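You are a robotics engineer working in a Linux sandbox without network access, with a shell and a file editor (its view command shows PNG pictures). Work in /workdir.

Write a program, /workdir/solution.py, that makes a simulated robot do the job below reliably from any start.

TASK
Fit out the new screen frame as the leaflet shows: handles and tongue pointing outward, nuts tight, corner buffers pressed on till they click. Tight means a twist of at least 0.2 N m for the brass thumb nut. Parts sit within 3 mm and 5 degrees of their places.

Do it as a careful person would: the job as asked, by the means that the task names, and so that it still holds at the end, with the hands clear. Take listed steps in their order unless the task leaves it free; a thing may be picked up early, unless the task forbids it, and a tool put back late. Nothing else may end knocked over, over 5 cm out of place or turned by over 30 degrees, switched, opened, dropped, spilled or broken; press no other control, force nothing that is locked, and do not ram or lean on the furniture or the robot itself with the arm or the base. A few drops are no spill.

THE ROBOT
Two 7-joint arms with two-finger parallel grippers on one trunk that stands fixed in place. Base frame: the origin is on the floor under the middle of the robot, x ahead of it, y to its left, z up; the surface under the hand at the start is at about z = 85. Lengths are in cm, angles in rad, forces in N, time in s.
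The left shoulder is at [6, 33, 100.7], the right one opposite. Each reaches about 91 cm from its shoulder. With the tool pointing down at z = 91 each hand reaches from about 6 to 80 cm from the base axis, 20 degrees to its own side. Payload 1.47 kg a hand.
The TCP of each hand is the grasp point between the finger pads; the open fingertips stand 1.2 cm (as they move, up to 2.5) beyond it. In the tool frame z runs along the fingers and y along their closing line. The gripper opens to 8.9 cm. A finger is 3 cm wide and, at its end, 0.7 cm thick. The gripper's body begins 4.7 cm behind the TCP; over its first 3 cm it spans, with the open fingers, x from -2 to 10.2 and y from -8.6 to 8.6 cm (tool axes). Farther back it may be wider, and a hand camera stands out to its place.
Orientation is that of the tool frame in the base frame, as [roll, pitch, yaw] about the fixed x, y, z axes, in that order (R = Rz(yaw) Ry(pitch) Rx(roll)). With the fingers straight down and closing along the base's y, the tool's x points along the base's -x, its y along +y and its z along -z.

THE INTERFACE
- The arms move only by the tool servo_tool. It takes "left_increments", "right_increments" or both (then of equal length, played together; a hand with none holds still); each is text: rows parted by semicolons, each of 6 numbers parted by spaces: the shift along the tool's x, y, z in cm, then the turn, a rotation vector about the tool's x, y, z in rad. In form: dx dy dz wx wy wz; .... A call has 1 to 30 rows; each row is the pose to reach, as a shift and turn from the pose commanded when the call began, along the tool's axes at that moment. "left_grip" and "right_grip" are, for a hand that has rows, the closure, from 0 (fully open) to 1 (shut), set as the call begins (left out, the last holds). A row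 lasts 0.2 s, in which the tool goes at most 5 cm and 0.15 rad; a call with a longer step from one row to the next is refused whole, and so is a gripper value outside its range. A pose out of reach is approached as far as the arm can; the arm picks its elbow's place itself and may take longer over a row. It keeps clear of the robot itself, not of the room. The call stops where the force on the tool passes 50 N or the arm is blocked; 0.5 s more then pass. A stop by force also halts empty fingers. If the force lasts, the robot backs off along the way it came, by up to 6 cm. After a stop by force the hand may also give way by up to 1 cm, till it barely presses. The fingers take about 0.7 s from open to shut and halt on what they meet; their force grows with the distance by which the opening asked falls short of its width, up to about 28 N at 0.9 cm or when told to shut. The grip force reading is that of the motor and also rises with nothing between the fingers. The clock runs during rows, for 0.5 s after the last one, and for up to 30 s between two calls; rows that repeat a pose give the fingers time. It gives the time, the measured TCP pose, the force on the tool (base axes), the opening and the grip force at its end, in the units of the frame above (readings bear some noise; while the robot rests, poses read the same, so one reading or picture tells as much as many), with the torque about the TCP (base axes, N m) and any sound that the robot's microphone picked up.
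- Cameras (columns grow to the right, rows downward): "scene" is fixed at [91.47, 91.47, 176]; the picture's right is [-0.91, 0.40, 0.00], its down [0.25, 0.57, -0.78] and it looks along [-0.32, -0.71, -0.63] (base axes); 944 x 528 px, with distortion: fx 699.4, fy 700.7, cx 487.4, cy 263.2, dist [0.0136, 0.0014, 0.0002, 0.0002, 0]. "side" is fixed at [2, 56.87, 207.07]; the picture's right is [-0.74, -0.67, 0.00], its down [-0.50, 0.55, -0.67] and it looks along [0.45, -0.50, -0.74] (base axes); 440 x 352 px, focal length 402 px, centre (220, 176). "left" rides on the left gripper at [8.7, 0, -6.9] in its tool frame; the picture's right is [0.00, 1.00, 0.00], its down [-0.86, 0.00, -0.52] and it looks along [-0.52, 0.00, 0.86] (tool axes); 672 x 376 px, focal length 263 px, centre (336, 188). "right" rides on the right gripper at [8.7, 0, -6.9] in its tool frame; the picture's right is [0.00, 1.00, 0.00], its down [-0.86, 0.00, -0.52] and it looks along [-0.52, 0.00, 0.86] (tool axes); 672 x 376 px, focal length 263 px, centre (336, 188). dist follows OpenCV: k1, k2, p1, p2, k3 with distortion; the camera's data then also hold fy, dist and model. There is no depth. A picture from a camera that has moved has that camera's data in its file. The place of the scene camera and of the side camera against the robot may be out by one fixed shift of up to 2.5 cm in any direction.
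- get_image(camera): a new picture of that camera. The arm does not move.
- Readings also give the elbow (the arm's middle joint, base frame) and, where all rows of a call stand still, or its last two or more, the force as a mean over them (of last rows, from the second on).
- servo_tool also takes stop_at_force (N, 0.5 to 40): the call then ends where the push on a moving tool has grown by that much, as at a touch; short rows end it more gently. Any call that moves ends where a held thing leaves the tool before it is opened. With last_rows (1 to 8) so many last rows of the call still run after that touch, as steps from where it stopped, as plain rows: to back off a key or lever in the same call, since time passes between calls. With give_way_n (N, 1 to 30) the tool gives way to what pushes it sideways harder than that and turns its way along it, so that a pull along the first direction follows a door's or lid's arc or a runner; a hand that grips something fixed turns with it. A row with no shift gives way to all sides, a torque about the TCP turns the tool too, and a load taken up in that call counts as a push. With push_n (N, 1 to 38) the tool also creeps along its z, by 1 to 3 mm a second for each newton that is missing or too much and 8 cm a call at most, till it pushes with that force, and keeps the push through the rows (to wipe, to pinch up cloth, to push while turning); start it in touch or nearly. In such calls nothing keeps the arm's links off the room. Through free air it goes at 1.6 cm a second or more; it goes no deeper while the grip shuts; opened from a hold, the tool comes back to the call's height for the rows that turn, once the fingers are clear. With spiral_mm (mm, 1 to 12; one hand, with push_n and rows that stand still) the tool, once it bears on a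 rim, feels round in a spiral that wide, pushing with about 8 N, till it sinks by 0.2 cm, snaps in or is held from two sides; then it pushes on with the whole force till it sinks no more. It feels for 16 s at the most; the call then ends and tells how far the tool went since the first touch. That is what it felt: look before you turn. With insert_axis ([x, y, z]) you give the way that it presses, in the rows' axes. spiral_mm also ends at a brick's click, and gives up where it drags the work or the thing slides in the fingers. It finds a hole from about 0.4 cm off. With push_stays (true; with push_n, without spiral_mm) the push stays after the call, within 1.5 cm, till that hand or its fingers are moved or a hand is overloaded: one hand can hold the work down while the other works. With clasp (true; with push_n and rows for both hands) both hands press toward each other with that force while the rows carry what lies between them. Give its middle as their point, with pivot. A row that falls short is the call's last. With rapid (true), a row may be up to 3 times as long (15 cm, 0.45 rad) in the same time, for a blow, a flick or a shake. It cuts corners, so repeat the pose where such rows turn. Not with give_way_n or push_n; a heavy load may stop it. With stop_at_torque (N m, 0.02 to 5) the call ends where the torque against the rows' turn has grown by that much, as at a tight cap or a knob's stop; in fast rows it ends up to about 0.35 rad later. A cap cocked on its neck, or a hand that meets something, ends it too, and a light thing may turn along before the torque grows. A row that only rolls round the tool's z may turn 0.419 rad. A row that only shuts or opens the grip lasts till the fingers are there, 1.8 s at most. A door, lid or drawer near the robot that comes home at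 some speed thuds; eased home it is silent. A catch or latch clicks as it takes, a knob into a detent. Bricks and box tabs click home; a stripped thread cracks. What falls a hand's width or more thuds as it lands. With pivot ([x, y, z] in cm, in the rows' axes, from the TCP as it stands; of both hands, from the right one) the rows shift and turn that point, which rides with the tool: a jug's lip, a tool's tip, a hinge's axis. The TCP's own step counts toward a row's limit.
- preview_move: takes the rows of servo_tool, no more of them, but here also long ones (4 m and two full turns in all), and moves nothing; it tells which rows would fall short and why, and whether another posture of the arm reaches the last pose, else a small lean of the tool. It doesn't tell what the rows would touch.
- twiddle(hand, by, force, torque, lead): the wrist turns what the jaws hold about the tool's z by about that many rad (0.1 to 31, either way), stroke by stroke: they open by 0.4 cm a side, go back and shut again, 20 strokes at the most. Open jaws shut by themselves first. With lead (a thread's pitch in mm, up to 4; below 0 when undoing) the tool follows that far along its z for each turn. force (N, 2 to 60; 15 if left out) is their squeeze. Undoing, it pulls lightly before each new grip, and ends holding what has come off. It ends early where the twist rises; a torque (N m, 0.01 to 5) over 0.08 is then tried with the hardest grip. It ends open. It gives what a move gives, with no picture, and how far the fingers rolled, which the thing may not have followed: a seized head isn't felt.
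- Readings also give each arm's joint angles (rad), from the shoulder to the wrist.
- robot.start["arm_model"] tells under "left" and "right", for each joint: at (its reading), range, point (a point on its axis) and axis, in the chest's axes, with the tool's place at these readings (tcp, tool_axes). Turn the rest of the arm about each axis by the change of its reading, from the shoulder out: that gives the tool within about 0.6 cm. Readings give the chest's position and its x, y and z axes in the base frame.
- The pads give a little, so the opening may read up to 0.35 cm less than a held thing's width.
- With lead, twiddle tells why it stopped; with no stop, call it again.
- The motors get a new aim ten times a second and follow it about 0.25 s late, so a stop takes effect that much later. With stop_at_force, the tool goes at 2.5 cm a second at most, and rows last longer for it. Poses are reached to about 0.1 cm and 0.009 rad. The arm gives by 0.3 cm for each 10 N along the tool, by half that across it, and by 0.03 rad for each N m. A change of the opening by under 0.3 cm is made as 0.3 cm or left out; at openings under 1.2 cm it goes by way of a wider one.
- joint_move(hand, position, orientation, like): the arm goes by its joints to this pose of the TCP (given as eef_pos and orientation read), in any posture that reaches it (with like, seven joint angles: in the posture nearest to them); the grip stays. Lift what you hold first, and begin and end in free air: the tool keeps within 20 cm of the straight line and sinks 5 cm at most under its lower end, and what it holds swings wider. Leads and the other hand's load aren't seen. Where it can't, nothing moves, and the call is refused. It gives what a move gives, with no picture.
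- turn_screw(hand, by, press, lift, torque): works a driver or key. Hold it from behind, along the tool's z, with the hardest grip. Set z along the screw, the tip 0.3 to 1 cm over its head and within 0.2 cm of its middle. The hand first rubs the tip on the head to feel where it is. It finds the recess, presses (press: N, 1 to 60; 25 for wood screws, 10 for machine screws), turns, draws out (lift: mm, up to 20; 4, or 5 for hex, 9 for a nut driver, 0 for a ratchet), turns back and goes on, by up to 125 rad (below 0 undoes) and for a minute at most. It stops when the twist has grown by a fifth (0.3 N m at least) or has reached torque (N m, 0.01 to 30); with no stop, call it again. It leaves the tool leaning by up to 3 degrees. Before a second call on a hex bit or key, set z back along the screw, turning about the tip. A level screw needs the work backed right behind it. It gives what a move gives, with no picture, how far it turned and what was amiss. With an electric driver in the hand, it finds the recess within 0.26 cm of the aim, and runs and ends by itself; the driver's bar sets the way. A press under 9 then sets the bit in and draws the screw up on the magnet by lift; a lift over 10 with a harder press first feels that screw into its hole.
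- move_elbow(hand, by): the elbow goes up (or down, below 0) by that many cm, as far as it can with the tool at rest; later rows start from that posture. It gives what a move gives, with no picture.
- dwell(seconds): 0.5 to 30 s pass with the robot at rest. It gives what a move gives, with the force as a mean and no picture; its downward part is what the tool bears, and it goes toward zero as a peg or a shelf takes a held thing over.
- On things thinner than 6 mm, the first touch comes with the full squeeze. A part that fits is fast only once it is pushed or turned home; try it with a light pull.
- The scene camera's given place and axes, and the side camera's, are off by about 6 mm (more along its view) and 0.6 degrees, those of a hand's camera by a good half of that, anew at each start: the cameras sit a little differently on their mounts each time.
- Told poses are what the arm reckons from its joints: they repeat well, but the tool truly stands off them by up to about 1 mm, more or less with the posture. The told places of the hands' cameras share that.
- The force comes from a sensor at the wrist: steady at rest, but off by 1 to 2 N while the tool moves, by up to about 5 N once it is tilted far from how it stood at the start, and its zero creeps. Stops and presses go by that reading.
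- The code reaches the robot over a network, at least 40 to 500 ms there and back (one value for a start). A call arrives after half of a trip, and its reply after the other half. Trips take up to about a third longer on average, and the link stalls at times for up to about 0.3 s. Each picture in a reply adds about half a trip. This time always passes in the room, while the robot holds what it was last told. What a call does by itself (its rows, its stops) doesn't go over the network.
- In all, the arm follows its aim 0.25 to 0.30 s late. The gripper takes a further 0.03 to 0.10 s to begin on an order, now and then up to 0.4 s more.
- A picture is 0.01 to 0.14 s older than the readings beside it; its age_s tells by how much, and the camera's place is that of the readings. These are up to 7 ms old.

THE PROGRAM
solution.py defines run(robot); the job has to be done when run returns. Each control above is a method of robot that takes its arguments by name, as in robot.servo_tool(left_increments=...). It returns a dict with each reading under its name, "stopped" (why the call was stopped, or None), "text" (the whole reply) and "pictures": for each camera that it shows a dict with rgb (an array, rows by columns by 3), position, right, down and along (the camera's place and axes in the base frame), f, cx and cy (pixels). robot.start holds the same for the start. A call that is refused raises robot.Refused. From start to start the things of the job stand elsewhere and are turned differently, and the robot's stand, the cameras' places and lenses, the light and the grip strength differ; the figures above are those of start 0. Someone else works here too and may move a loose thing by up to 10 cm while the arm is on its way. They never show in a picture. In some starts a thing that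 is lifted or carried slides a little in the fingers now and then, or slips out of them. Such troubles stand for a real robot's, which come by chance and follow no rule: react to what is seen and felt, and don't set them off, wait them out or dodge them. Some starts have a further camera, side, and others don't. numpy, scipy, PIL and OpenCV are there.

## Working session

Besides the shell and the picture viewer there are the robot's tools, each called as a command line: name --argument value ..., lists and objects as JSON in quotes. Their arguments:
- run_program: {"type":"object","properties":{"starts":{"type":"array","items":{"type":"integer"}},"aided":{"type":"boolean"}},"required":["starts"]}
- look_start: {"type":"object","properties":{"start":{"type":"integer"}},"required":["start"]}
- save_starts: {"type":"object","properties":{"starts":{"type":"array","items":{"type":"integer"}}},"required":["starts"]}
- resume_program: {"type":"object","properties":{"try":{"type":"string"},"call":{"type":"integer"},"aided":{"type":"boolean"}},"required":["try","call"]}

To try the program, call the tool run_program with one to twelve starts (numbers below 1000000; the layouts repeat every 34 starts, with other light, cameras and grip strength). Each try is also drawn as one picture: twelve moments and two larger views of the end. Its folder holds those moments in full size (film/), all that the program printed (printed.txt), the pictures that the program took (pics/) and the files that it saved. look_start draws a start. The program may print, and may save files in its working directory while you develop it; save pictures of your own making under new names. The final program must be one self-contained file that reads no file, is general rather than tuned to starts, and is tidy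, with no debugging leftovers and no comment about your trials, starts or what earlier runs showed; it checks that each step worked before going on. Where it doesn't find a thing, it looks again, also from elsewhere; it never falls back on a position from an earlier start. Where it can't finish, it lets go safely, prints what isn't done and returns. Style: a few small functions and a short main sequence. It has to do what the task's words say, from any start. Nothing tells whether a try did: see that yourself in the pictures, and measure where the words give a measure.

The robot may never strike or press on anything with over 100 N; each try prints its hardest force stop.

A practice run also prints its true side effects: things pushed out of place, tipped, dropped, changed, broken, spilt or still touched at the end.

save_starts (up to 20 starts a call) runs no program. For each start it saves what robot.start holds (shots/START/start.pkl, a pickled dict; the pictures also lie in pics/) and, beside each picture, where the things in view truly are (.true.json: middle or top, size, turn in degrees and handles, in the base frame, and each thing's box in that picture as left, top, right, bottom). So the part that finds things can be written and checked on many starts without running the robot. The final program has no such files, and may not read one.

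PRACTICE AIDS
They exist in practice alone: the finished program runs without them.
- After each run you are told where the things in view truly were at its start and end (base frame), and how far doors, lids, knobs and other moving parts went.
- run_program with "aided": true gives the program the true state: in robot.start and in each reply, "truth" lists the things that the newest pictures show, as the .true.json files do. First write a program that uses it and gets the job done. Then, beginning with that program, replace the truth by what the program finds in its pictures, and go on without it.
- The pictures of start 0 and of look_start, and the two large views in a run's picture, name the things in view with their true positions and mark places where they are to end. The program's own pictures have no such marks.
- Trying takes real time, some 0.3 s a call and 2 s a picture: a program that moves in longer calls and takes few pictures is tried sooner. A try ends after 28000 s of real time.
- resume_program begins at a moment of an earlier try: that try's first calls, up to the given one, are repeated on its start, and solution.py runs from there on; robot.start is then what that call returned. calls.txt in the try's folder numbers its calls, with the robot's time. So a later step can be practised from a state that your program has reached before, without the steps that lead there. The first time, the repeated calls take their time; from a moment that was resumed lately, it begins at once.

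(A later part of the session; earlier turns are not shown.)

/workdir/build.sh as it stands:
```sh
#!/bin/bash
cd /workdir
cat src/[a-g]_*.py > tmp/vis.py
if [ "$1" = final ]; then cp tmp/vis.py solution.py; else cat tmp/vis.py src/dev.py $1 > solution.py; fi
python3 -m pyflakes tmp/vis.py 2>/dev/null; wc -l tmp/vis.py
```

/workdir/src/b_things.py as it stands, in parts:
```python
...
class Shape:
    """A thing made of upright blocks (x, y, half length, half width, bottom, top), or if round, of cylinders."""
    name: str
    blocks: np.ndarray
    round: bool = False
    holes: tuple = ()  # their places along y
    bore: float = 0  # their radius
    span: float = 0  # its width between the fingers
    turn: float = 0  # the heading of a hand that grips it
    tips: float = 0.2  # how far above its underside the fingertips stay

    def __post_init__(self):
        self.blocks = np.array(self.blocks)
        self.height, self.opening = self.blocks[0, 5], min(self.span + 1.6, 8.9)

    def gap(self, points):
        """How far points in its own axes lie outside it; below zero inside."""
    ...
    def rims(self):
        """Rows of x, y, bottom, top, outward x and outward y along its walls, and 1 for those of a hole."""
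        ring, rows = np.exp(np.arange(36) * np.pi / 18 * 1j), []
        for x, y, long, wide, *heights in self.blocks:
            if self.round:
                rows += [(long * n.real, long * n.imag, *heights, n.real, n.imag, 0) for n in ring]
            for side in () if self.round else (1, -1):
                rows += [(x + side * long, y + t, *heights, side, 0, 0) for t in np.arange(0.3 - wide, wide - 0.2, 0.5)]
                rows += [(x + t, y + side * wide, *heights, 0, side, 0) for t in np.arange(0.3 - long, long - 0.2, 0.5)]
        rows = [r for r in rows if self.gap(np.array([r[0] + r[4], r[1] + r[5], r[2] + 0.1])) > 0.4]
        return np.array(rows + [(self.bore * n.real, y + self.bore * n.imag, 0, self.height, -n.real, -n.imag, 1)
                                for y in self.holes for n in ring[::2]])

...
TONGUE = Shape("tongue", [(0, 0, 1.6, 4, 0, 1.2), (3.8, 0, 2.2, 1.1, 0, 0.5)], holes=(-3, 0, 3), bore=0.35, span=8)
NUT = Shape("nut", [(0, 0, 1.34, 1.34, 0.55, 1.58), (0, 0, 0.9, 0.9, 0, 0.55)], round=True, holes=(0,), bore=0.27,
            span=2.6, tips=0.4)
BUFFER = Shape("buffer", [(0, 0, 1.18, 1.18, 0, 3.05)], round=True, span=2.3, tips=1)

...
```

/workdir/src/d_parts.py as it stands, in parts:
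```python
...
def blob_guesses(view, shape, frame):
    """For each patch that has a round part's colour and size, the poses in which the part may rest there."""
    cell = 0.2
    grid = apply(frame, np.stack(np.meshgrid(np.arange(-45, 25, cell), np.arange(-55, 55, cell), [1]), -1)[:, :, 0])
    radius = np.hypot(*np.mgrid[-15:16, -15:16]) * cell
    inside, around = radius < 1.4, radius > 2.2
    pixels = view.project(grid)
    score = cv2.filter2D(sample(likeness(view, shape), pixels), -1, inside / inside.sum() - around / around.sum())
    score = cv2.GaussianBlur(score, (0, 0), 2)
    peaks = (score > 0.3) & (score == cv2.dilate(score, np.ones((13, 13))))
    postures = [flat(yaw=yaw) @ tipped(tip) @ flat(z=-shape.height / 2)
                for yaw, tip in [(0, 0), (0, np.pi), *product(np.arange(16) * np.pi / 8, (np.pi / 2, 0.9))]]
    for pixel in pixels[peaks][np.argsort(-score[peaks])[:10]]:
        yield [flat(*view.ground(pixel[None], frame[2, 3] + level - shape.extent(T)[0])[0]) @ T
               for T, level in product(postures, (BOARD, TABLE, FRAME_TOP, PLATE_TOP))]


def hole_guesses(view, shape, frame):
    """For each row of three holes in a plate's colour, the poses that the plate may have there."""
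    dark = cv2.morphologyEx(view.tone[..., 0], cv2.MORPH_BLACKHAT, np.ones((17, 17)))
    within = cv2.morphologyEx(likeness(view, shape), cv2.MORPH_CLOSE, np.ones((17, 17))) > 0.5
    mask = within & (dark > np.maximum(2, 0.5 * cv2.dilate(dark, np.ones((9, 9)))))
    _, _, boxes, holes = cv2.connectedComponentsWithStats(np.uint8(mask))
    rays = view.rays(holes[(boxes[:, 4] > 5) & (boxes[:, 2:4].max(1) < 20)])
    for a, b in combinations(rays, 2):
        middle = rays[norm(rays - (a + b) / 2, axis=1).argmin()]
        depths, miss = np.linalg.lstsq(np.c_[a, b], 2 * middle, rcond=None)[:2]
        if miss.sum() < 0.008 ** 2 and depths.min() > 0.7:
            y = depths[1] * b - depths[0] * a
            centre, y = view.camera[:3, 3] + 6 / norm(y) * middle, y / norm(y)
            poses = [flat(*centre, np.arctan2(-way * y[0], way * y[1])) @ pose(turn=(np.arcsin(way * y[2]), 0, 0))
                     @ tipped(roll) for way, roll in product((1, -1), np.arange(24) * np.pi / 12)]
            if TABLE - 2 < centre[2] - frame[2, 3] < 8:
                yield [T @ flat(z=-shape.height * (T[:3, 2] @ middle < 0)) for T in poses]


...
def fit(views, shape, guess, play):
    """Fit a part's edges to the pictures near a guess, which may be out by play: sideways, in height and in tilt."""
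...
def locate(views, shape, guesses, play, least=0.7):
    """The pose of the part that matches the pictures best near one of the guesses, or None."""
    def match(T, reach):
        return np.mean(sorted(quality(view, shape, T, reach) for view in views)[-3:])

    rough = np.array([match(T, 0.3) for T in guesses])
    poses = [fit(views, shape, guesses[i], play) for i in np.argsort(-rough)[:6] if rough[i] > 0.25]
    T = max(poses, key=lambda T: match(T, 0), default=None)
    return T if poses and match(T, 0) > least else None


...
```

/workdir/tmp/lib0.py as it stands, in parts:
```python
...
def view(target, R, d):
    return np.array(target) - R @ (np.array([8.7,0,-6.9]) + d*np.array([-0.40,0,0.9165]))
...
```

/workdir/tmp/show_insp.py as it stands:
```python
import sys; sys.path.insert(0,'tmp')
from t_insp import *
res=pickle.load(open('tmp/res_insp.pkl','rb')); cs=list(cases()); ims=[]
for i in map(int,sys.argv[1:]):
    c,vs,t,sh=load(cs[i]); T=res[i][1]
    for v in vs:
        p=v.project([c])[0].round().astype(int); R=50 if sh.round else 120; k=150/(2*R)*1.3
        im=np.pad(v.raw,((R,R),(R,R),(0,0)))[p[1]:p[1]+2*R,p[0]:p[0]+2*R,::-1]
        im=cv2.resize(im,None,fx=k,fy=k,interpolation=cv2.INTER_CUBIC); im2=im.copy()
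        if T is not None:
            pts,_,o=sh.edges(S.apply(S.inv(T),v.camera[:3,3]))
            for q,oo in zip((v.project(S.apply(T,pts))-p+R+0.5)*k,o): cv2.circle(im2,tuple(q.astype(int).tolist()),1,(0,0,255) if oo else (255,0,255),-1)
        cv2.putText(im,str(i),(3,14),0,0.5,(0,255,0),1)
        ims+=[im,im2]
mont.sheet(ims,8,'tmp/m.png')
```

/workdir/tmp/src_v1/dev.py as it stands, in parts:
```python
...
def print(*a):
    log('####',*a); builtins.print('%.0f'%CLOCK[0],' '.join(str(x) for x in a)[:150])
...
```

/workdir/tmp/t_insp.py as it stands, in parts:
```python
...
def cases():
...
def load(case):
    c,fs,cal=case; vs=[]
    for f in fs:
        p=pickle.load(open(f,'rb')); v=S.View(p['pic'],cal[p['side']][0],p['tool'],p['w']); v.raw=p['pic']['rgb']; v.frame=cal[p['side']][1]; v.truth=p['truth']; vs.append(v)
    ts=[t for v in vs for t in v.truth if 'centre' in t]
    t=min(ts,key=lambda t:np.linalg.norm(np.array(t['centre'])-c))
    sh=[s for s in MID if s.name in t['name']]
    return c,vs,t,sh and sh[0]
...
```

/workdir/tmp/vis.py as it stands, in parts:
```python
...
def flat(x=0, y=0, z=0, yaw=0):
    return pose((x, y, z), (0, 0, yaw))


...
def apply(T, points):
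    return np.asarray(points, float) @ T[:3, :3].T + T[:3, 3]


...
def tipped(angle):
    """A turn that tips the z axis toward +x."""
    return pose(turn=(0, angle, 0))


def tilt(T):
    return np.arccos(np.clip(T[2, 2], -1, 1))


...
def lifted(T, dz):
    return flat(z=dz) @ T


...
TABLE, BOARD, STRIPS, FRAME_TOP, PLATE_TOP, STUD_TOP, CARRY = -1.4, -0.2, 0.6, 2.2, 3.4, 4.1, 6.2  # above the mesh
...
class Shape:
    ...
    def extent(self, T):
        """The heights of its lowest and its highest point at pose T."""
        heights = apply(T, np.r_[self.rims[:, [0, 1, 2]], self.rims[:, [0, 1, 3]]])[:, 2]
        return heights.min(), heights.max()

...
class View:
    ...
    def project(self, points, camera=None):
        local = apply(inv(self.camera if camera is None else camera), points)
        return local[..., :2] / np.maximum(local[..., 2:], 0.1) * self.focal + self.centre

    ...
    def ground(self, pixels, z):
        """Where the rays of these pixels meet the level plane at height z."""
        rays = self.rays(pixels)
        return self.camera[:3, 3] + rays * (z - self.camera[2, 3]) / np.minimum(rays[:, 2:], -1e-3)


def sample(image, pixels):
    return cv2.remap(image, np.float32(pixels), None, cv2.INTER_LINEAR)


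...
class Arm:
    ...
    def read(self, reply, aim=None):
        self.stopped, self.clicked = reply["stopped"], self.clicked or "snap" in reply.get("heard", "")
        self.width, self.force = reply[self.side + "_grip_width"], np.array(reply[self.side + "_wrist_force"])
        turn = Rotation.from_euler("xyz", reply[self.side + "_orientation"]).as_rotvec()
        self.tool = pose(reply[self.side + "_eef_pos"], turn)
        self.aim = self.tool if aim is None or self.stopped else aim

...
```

View /workdir/tmp/m.png

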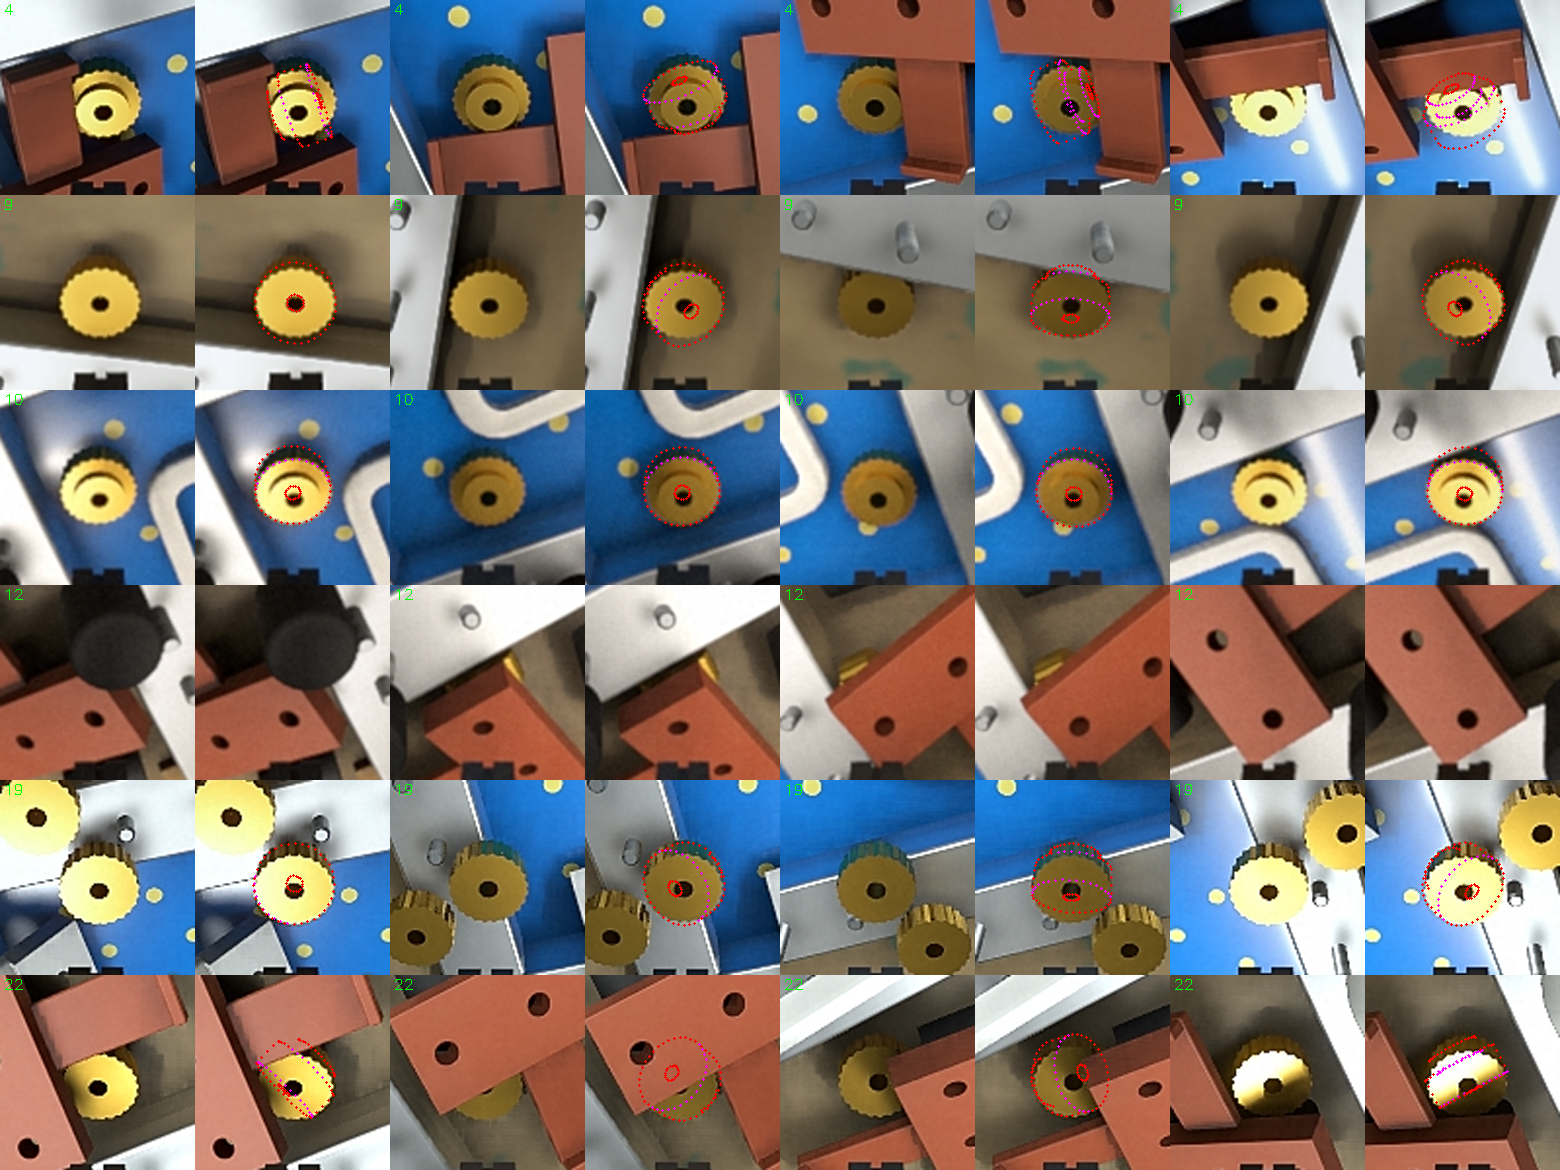

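```bash
cd /workdir; python3 - <<'E'
import re
p='src/d_parts.py'; s=open(p).read()
old=s[s.index("    postures = [flat(yaw=yaw)"):s.index("def hole_guesses")]
new='''    postures = [flat(yaw=yaw) @ tipped(tip) @ flat(z=-shape.height / 2)
                for yaw, tip in [(0, 0), (0, np.pi), *product(np.arange(16) * np.pi / 8, (np.pi / 2, 0.9))]]
    for pixel in pixels[peaks][np.argsort(-score[peaks])[:10]]:
        yield [flat(*view.ground(pixel[None], frame[2, 3] + level + up - shape.extent(T)[0])[0]) @ lifted(T, -up)
               for T, level, up in product(postures, (BOARD, TABLE, FRAME_TOP, PLATE_TOP), (0, 0.7))]


'''
s=s.replace(old,new)
old=s[s.index("    rough = np.array"):s.index("    T = max(poses")]
new='''    ranked = sorted(((match(T, 0.3), T) for T in guesses), key=lambda guess: -guess[0])
    kinds = [[T for rough, T in ranked if rough > 0.25 and round(tilt(T) / 0.8) == kind] for kind in range(5)]
    poses = [fit(views, shape, T, play) for kind in kinds for T in kind[:3]]
'''
s=s.replace(old,new)
open(p,'w').write(s)
E
./build.sh >/dev/null; time python3 tmp/t_insp.py
```

```text
023_start41 buffer [57.8 23.2 87.4] tilt  91 n 857 2s ->  89 d [ 0.08 -0.05  0.02] q [0.97 1.   1.   0.98]
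023_start41 buffer [70.5 -2.5 88. ] tilt   0 n 846 1s ->   1 d [-0.02  0.08  0.12] q [1.   0.93 0.97 0.98]
023_start41 buffer [ 71.9 -16.7  87.4] tilt  91 n 835 2s ->  91 d [0.07 0.02 0.04] q [0.97 0.89 0.99 0.  ]
023_start41 buffer [ 46.5 -35.3  86.2] tilt  91 n 353 2s ->  91 d [0.05 0.01 0.02] q [0.95 0.86 0.94 0.87]
024_start42 buffer [ 66.1 -11.6  90.2] tilt   0 n 839 2s ->   0 d [0.03 0.02 0.08] q [0.95 0.99 0.94 0.9 ]
024_start42 buffer [ 74.3 -15.   87.4] tilt  91 n 909 2s ->  93 d [-0.05 -0.03  0.04] q [0.   0.85 0.99 0.  ]
024_start42 buffer [ 55.9 -26.7  87.4] tilt  91 n 875 2s ->  89 d [0.06 0.03 0.02] q [0.99 0.99 0.   0.96]
025_start38 buffer [59.9 29.5 87.4] tilt  91 n 880 2s ->  89 d [ 0.05 -0.   -0.03] q [0.87 1.   0.97 0.99]
025_start38 buffer [76.  10.8 90.2] tilt   0 n 903 2s ->   1 d [0.02 0.07 0.06] q [0.98 0.97 0.92 0.95]
025_start38 buffer [ 70.9 -14.8  87.4] tilt  90 n 415 1s -> 169 d [ 0.4   0.52 -1.31] q [0.   0.35 0.57 0.  ]
025_start38 buffer [ 57.3 -14.8  87.4] tilt  91 n 838 2s ->  91 d [0.01 0.08 0.02] q [0.94 0.96 0.96 0.95]
026_start44 buffer [ 31.9 -15.9  86.2] tilt  91 n 684 2s ->  90 d [-0.06 -0.13  0.01] q [0.84 0.87 0.84 0.99]
026_start44 buffer [ 70.3 -18.5  87.4] tilt  91 n 847 2s ->  90 d [-0.02 -0.05 -0.05] q [0.88 0.94 0.96 0.84]
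023_start41 handle [68.8 18.3 88.5] tilt  10 n 252 2s ->  10 d [ 0.02 -0.03 -0.03] q [0.84 0.91 0.94 0.88]
025_start38 handle [69.  18.4 88.5] tilt  10 n 192 2s ->  10 d [-0.04  0.04 -0.08] q [0.86 0.89 0.94 0.81]
025_start38 handle [67.7 -7.7 89.2] tilt  41 n 242 2s ->  41 d [0.06 0.08 0.04] q [0.9  0.86 0.88 0.89]
026_start44 handle [67.3 16.9 88.5] tilt  14 n 192 2s ->  14 d [-0.02 -0.09 -0.03] q [0.87 0.9  0.85 0.79]
026_start44 handle [70.6  7.8 89.2] tilt   0 n 492 3s ->   0 d [-0.06 -0.   -0.06] q [0.75 0.86 0.72 0.84]
023_start41 nut    [55.1  0.  87. ] tilt   0 n 1085 3s ->   2 d [0.08 0.07 0.06] q [0.96 0.95 0.73 0.95]
023_start41 nut    [62.8 -4.5 87.2] tilt 180 n 1000 3s -> 179 d [0.07 0.08 0.1 ] q [0.77 0.88 0.63 0.68]
023_start41 nut    [ 67.1 -14.3  87. ] tilt   0 n 970 3s ->   1 d [0.09 0.07 0.06] q [0.97 0.9  0.95 0.96]
024_start42 nut    [55.   1.2 87. ] tilt   0 n 986 3s ->   2 d [-0.01  0.05  0.05] q [0.98 0.93 0.79 0.93]
024_start42 nut    [64.3 -6.6 87.2] tilt 180 n 953 3s -> 179 d [-0.03  0.01  0.11] q [0.93 0.88 0.83 0.85]
024_start42 nut    [ 69.9 -13.2  87.4] tilt  90 n 77 1s
025_start38 nut    [59.7 -3.3 89.4] tilt   0 n 1139 3s ->   0 d [0.03 0.06 0.07] q [0.95 0.96 0.94 0.95]
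025_start38 nut    [56.7 -4.6 89.4] tilt   0 n 1070 3s ->   0 d [0.01 0.09 0.03] q [0.98 0.97 0.96 0.8 ]
025_start38 nut    [ 67.5 -14.4  87. ] tilt   0 n 729 2s ->   2 d [0.04 0.08 0.05] q [0.75 0.   0.8  0.94]
026_start44 nut    [53.4  4.2 87. ] tilt   0 n 988 3s ->   2 d [-0.    0.03  0.02] q [0.96 0.94 0.96 0.96]
026_start44 nut    [ 63.9 -15.1  87. ] tilt   0 n 1039 3s ->   2 d [-0.05 -0.11  0.11] q [0.96 0.95 0.92 0.97]
026_start44 nut    [ 67. -19.  87.] tilt   0 n 978 3s ->   2 d [-0.04 -0.1  -0.01] q [0.98 0.9  0.94 0.93]
023_start41 tongue [63.9 -6.5 88.7] tilt  25 n 192 1s ->  25 d [0.05 0.01 0.03] q [0.94 0.98 0.94 0.78]
024_start42 tongue [ 67.6 -16.3  88. ] tilt  23 n 144 1s ->  23 d [0.01 0.07 0.02] q [0.73 0.88 0.95 0.87]
025_start38 tongue [ 67.3 -17.   88.2] tilt  22 n 144 1s ->  22 d [0.07 0.09 0.08] q [0.95 0.98 0.99 0.95]
026_start44 tongue [67.1 -2.3 87. ] tilt 180 n 192 1s -> 180 d [-0.03 -0.13  0.1 ] q [0.72 0.85 0.9  0.84]
real	0m37.003s
user	1m11.204s
sys	0m0.418s
```

```bash
cd /workdir; python3 - <<'E'
p='src/b_things.py'; s=open(p).read()
s=s.replace("""        return np.array(rows + [(self.bore * n.real, y + self.bore * n.imag, 0, self.height, -n.real, -n.imag, 1)""",
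"""        return np.array(rows + [(self.bore * n.real, y + self.bore * n.imag, 0, self.depth, -n.real, -n.imag, 1)""")
s=s.replace("""    bore: float = 0  # their radius
""","""    bore: float = 0  # their radius
    depth: float = 1.2  # and how far they reach up from its underside
""")
s=s.replace("""holes=(0,), bore=0.27,
            span=2.6, tips=0.4)""","""holes=(0,), bore=0.27,
            depth=1.58, span=2.6, tips=0.4)""")
s=s.replace("round=True, span=2.3, tips=1)","round=True, holes=(0,), bore=0.45, span=2.3, tips=1)")
open(p,'w').write(s)
E
./build.sh >/dev/null; python3 tmp/t_insp.py | grep buffer; python3 - <<'E'
import pickle
res=pickle.load(open('/workdir/tmp/res_insp.pkl','rb'))
print([i for i,(s,T) in enumerate(res) if 'buffer' in s and 'tilt  9' in s])
E
sed -i 's/im2=im.copy()/im=np.uint8(255*(im\/255)**(0.5 if sh is S.BUFFER else 1)); im2=im.copy()/' tmp/show_insp.py
```

```text
023_start41 buffer [57.8 23.2 87.4] tilt  91 n 857 2s ->  89 d [ 0.08 -0.05  0.03] q [0.74 0.99 0.99 0.75]
023_start41 buffer [70.5 -2.5 88. ] tilt   0 n 846 2s ->   1 d [-0.02  0.08  0.12] q [1.   0.93 0.97 0.98]
023_start41 buffer [ 71.9 -16.7  87.4] tilt  91 n 835 2s ->  90 d [0.07 0.03 0.04] q [0.97 0.87 0.91 0.  ]
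023_start41 buffer [ 46.5 -35.3  86.2] tilt  91 n 353 2s ->  91 d [0.05 0.   0.01] q [0.94 0.87 0.89 0.75]
024_start42 buffer [ 66.1 -11.6  90.2] tilt   0 n 839 2s ->   0 d [0.03 0.02 0.08] q [0.95 0.99 0.94 0.9 ]
024_start42 buffer [ 74.3 -15.   87.4] tilt  91 n 909 2s ->  92 d [-0.05 -0.03  0.04] q [0.   0.85 0.85 0.  ]
024_start42 buffer [ 55.9 -26.7  87.4] tilt  91 n 875 2s ->  89 d [0.06 0.03 0.02] q [0.84 0.99 0.   0.82]
025_start38 buffer [59.9 29.5 87.4] tilt  91 n 880 2s ->  89 d [ 0.06 -0.01 -0.02] q [0.88 1.   0.96 0.74]
025_start38 buffer [76.  10.8 90.2] tilt   0 n 903 2s ->   1 d [0.02 0.07 0.06] q [0.98 0.97 0.92 0.95]
025_start38 buffer [ 70.9 -14.8  87.4] tilt  90 n 415 1s
025_start38 buffer [ 57.3 -14.8  87.4] tilt  91 n 838 2s ->  91 d [0.02 0.08 0.01] q [0.93 0.91 0.93 0.94]
026_start44 buffer [ 31.9 -15.9  86.2] tilt  91 n 684 2s ->  90 d [-0.06 -0.13  0.01] q [0.84 0.7  0.83 0.98]
026_start44 buffer [ 70.3 -18.5  87.4] tilt  91 n 847 2s ->  89 d [-0.02 -0.05 -0.04] q [0.86 0.96 0.95 0.79]
[0, 7, 8, 13, 15, 16, 23, 24, 31, 32]
```

```bash
cd /workdir; python3 tmp/show_insp.py 0 7 8 13 15 16 24 31 32 && python3 -c "
import cv2; im=cv2.imread('/workdir/tmp/m.png'); cv2.imwrite('/workdir/tmp/m.png',cv2.resize(im,None,fx=0.8,fy=0.8,interpolation=cv2.INTER_AREA))"
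```

```text
(no output)
```

View /workdir/tmp/m.png

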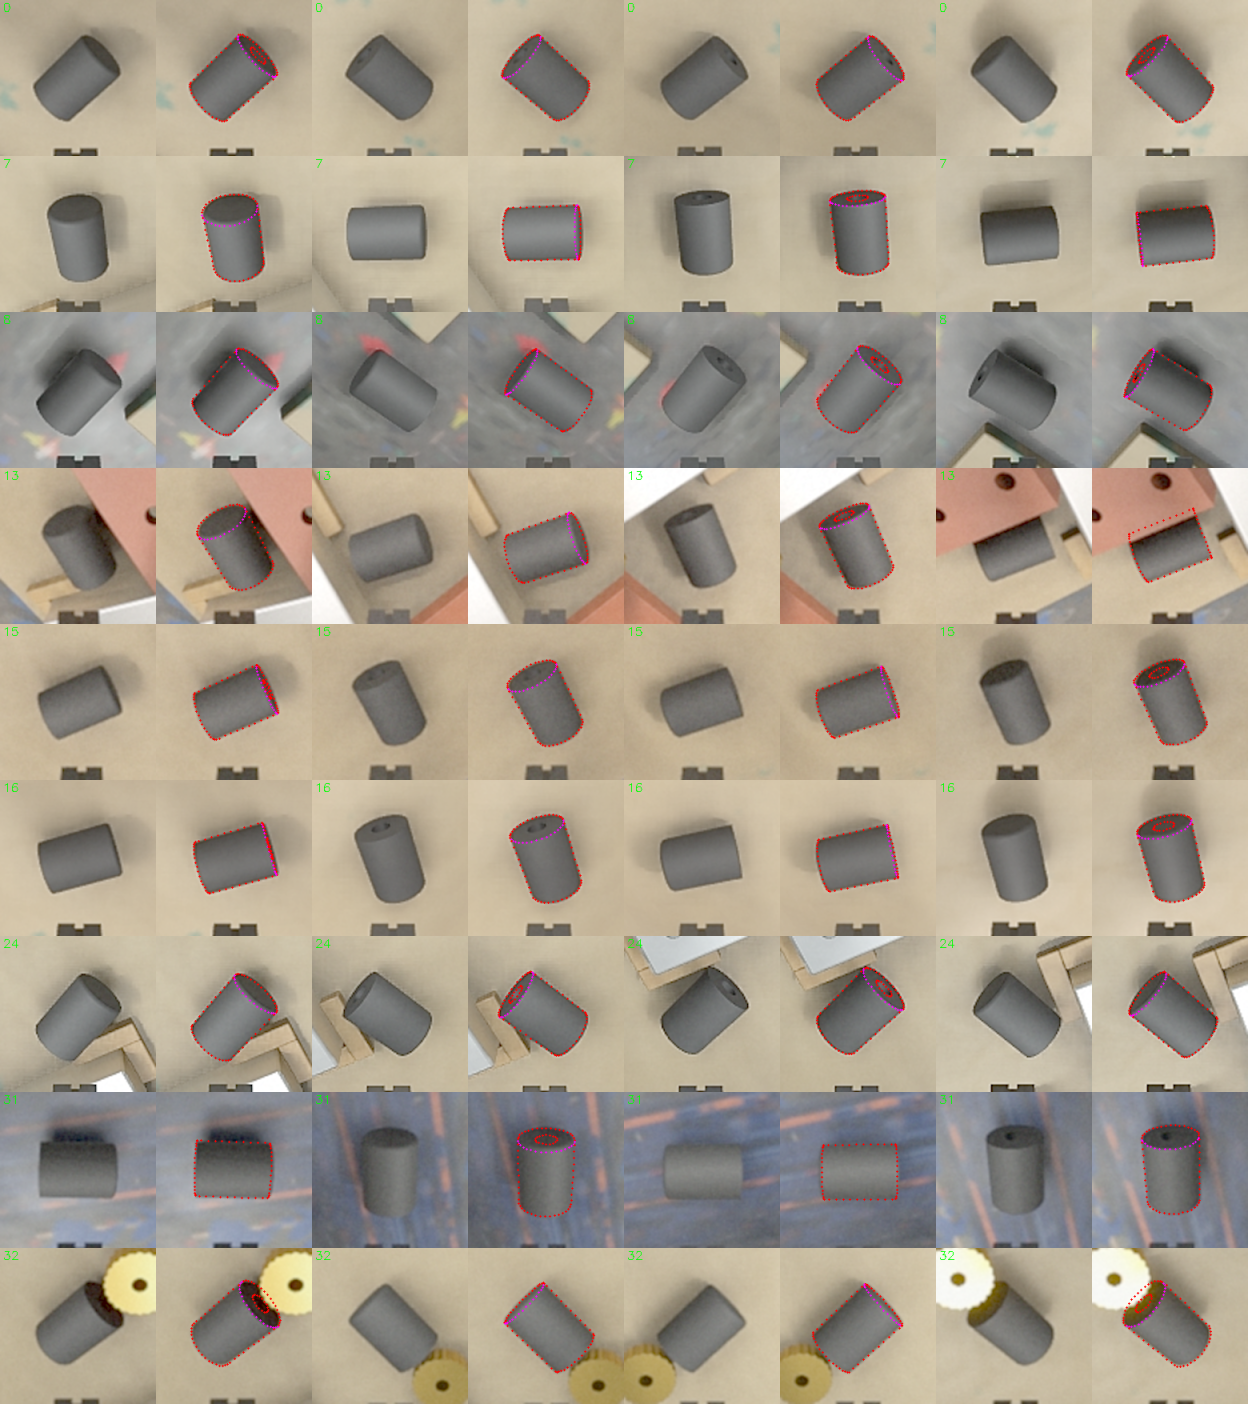

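```bash
cd /workdir; python3 - <<'E'
p='src/b_things.py'; s=open(p).read()
s=s.replace("0, self.depth, -n.real","0, self.height, -n.real")
s=s.replace("""    depth: float = 1.2  # and how far they reach up from its underside
""","")
s=s.replace("depth=1.58, span","span")
s=s.replace("round=True, holes=(0,), bore=0.45, span=2.3, tips=1)","round=True, span=2.3, tips=1)")
open(p,'w').write(s)
E
./build.sh >/dev/null; cat > tmp/t.py <<'E'
import sys; sys.path.insert(0,'tmp')
from t_insp import *
res=pickle.load(open('tmp/res_insp.pkl','rb')); cs=list(cases())
disc=np.array([[(x,y,0) for x in np.linspace(-0.5,0.5,9)] for y in np.linspace(-0.5,0.5,9)])
for i,(s,T) in enumerate(res):
    if 'buffer' in s and T is not None:
        c,vs,t,sh=load(cs[i]); out=[]
        for U in (T,T@S.flat(z=sh.height)@S.tipped(np.pi)):
            r=[]
            for v in vs:
                eye=S.apply(S.inv(U),v.camera[:3,3]); f=-eye[2]/S.norm(eye)
                if f>0.15: r.append('%.2f:%.2f'%(f,S.sample(v.tone,v.project(S.apply(U,disc))).mean(2).std()))
            out.append(r)
        print(i,t['tilt'],out)
E
python3 tmp/t.py
```

```text
0 91 [['0.26:0.10', '0.27:0.08'], ['0.27:0.30', '0.26:0.48']]
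3 0 [[], ['0.64:0.07', '0.92:0.09', '0.93:0.09', '0.64:0.08']]
7 91 [['0.26:0.42'], ['0.54:0.17']]
8 91 [['0.32:0.43', '0.19:0.68'], ['0.29:0.14', '0.20:0.19']]
11 0 [[], ['0.82:0.08', '0.88:0.22', '0.89:0.20', '0.83:0.07']]
13 91 [['0.27:0.34'], ['0.45:0.22', '0.21:0.33']]
15 91 [['0.35:0.16'], ['0.38:0.29']]
16 91 [['0.36:0.07'], ['0.39:0.47']]
18 0 [[], ['0.58:0.08', '0.92:0.05', '0.93:0.17', '0.59:0.09']]
24 91 [['0.23:0.55', '0.29:0.64'], ['0.31:0.10', '0.25:0.14']]
31 91 [['0.42:0.22'], ['0.42:0.61']]
32 91 [['0.40:1.54', '0.41:2.28'], []]
```

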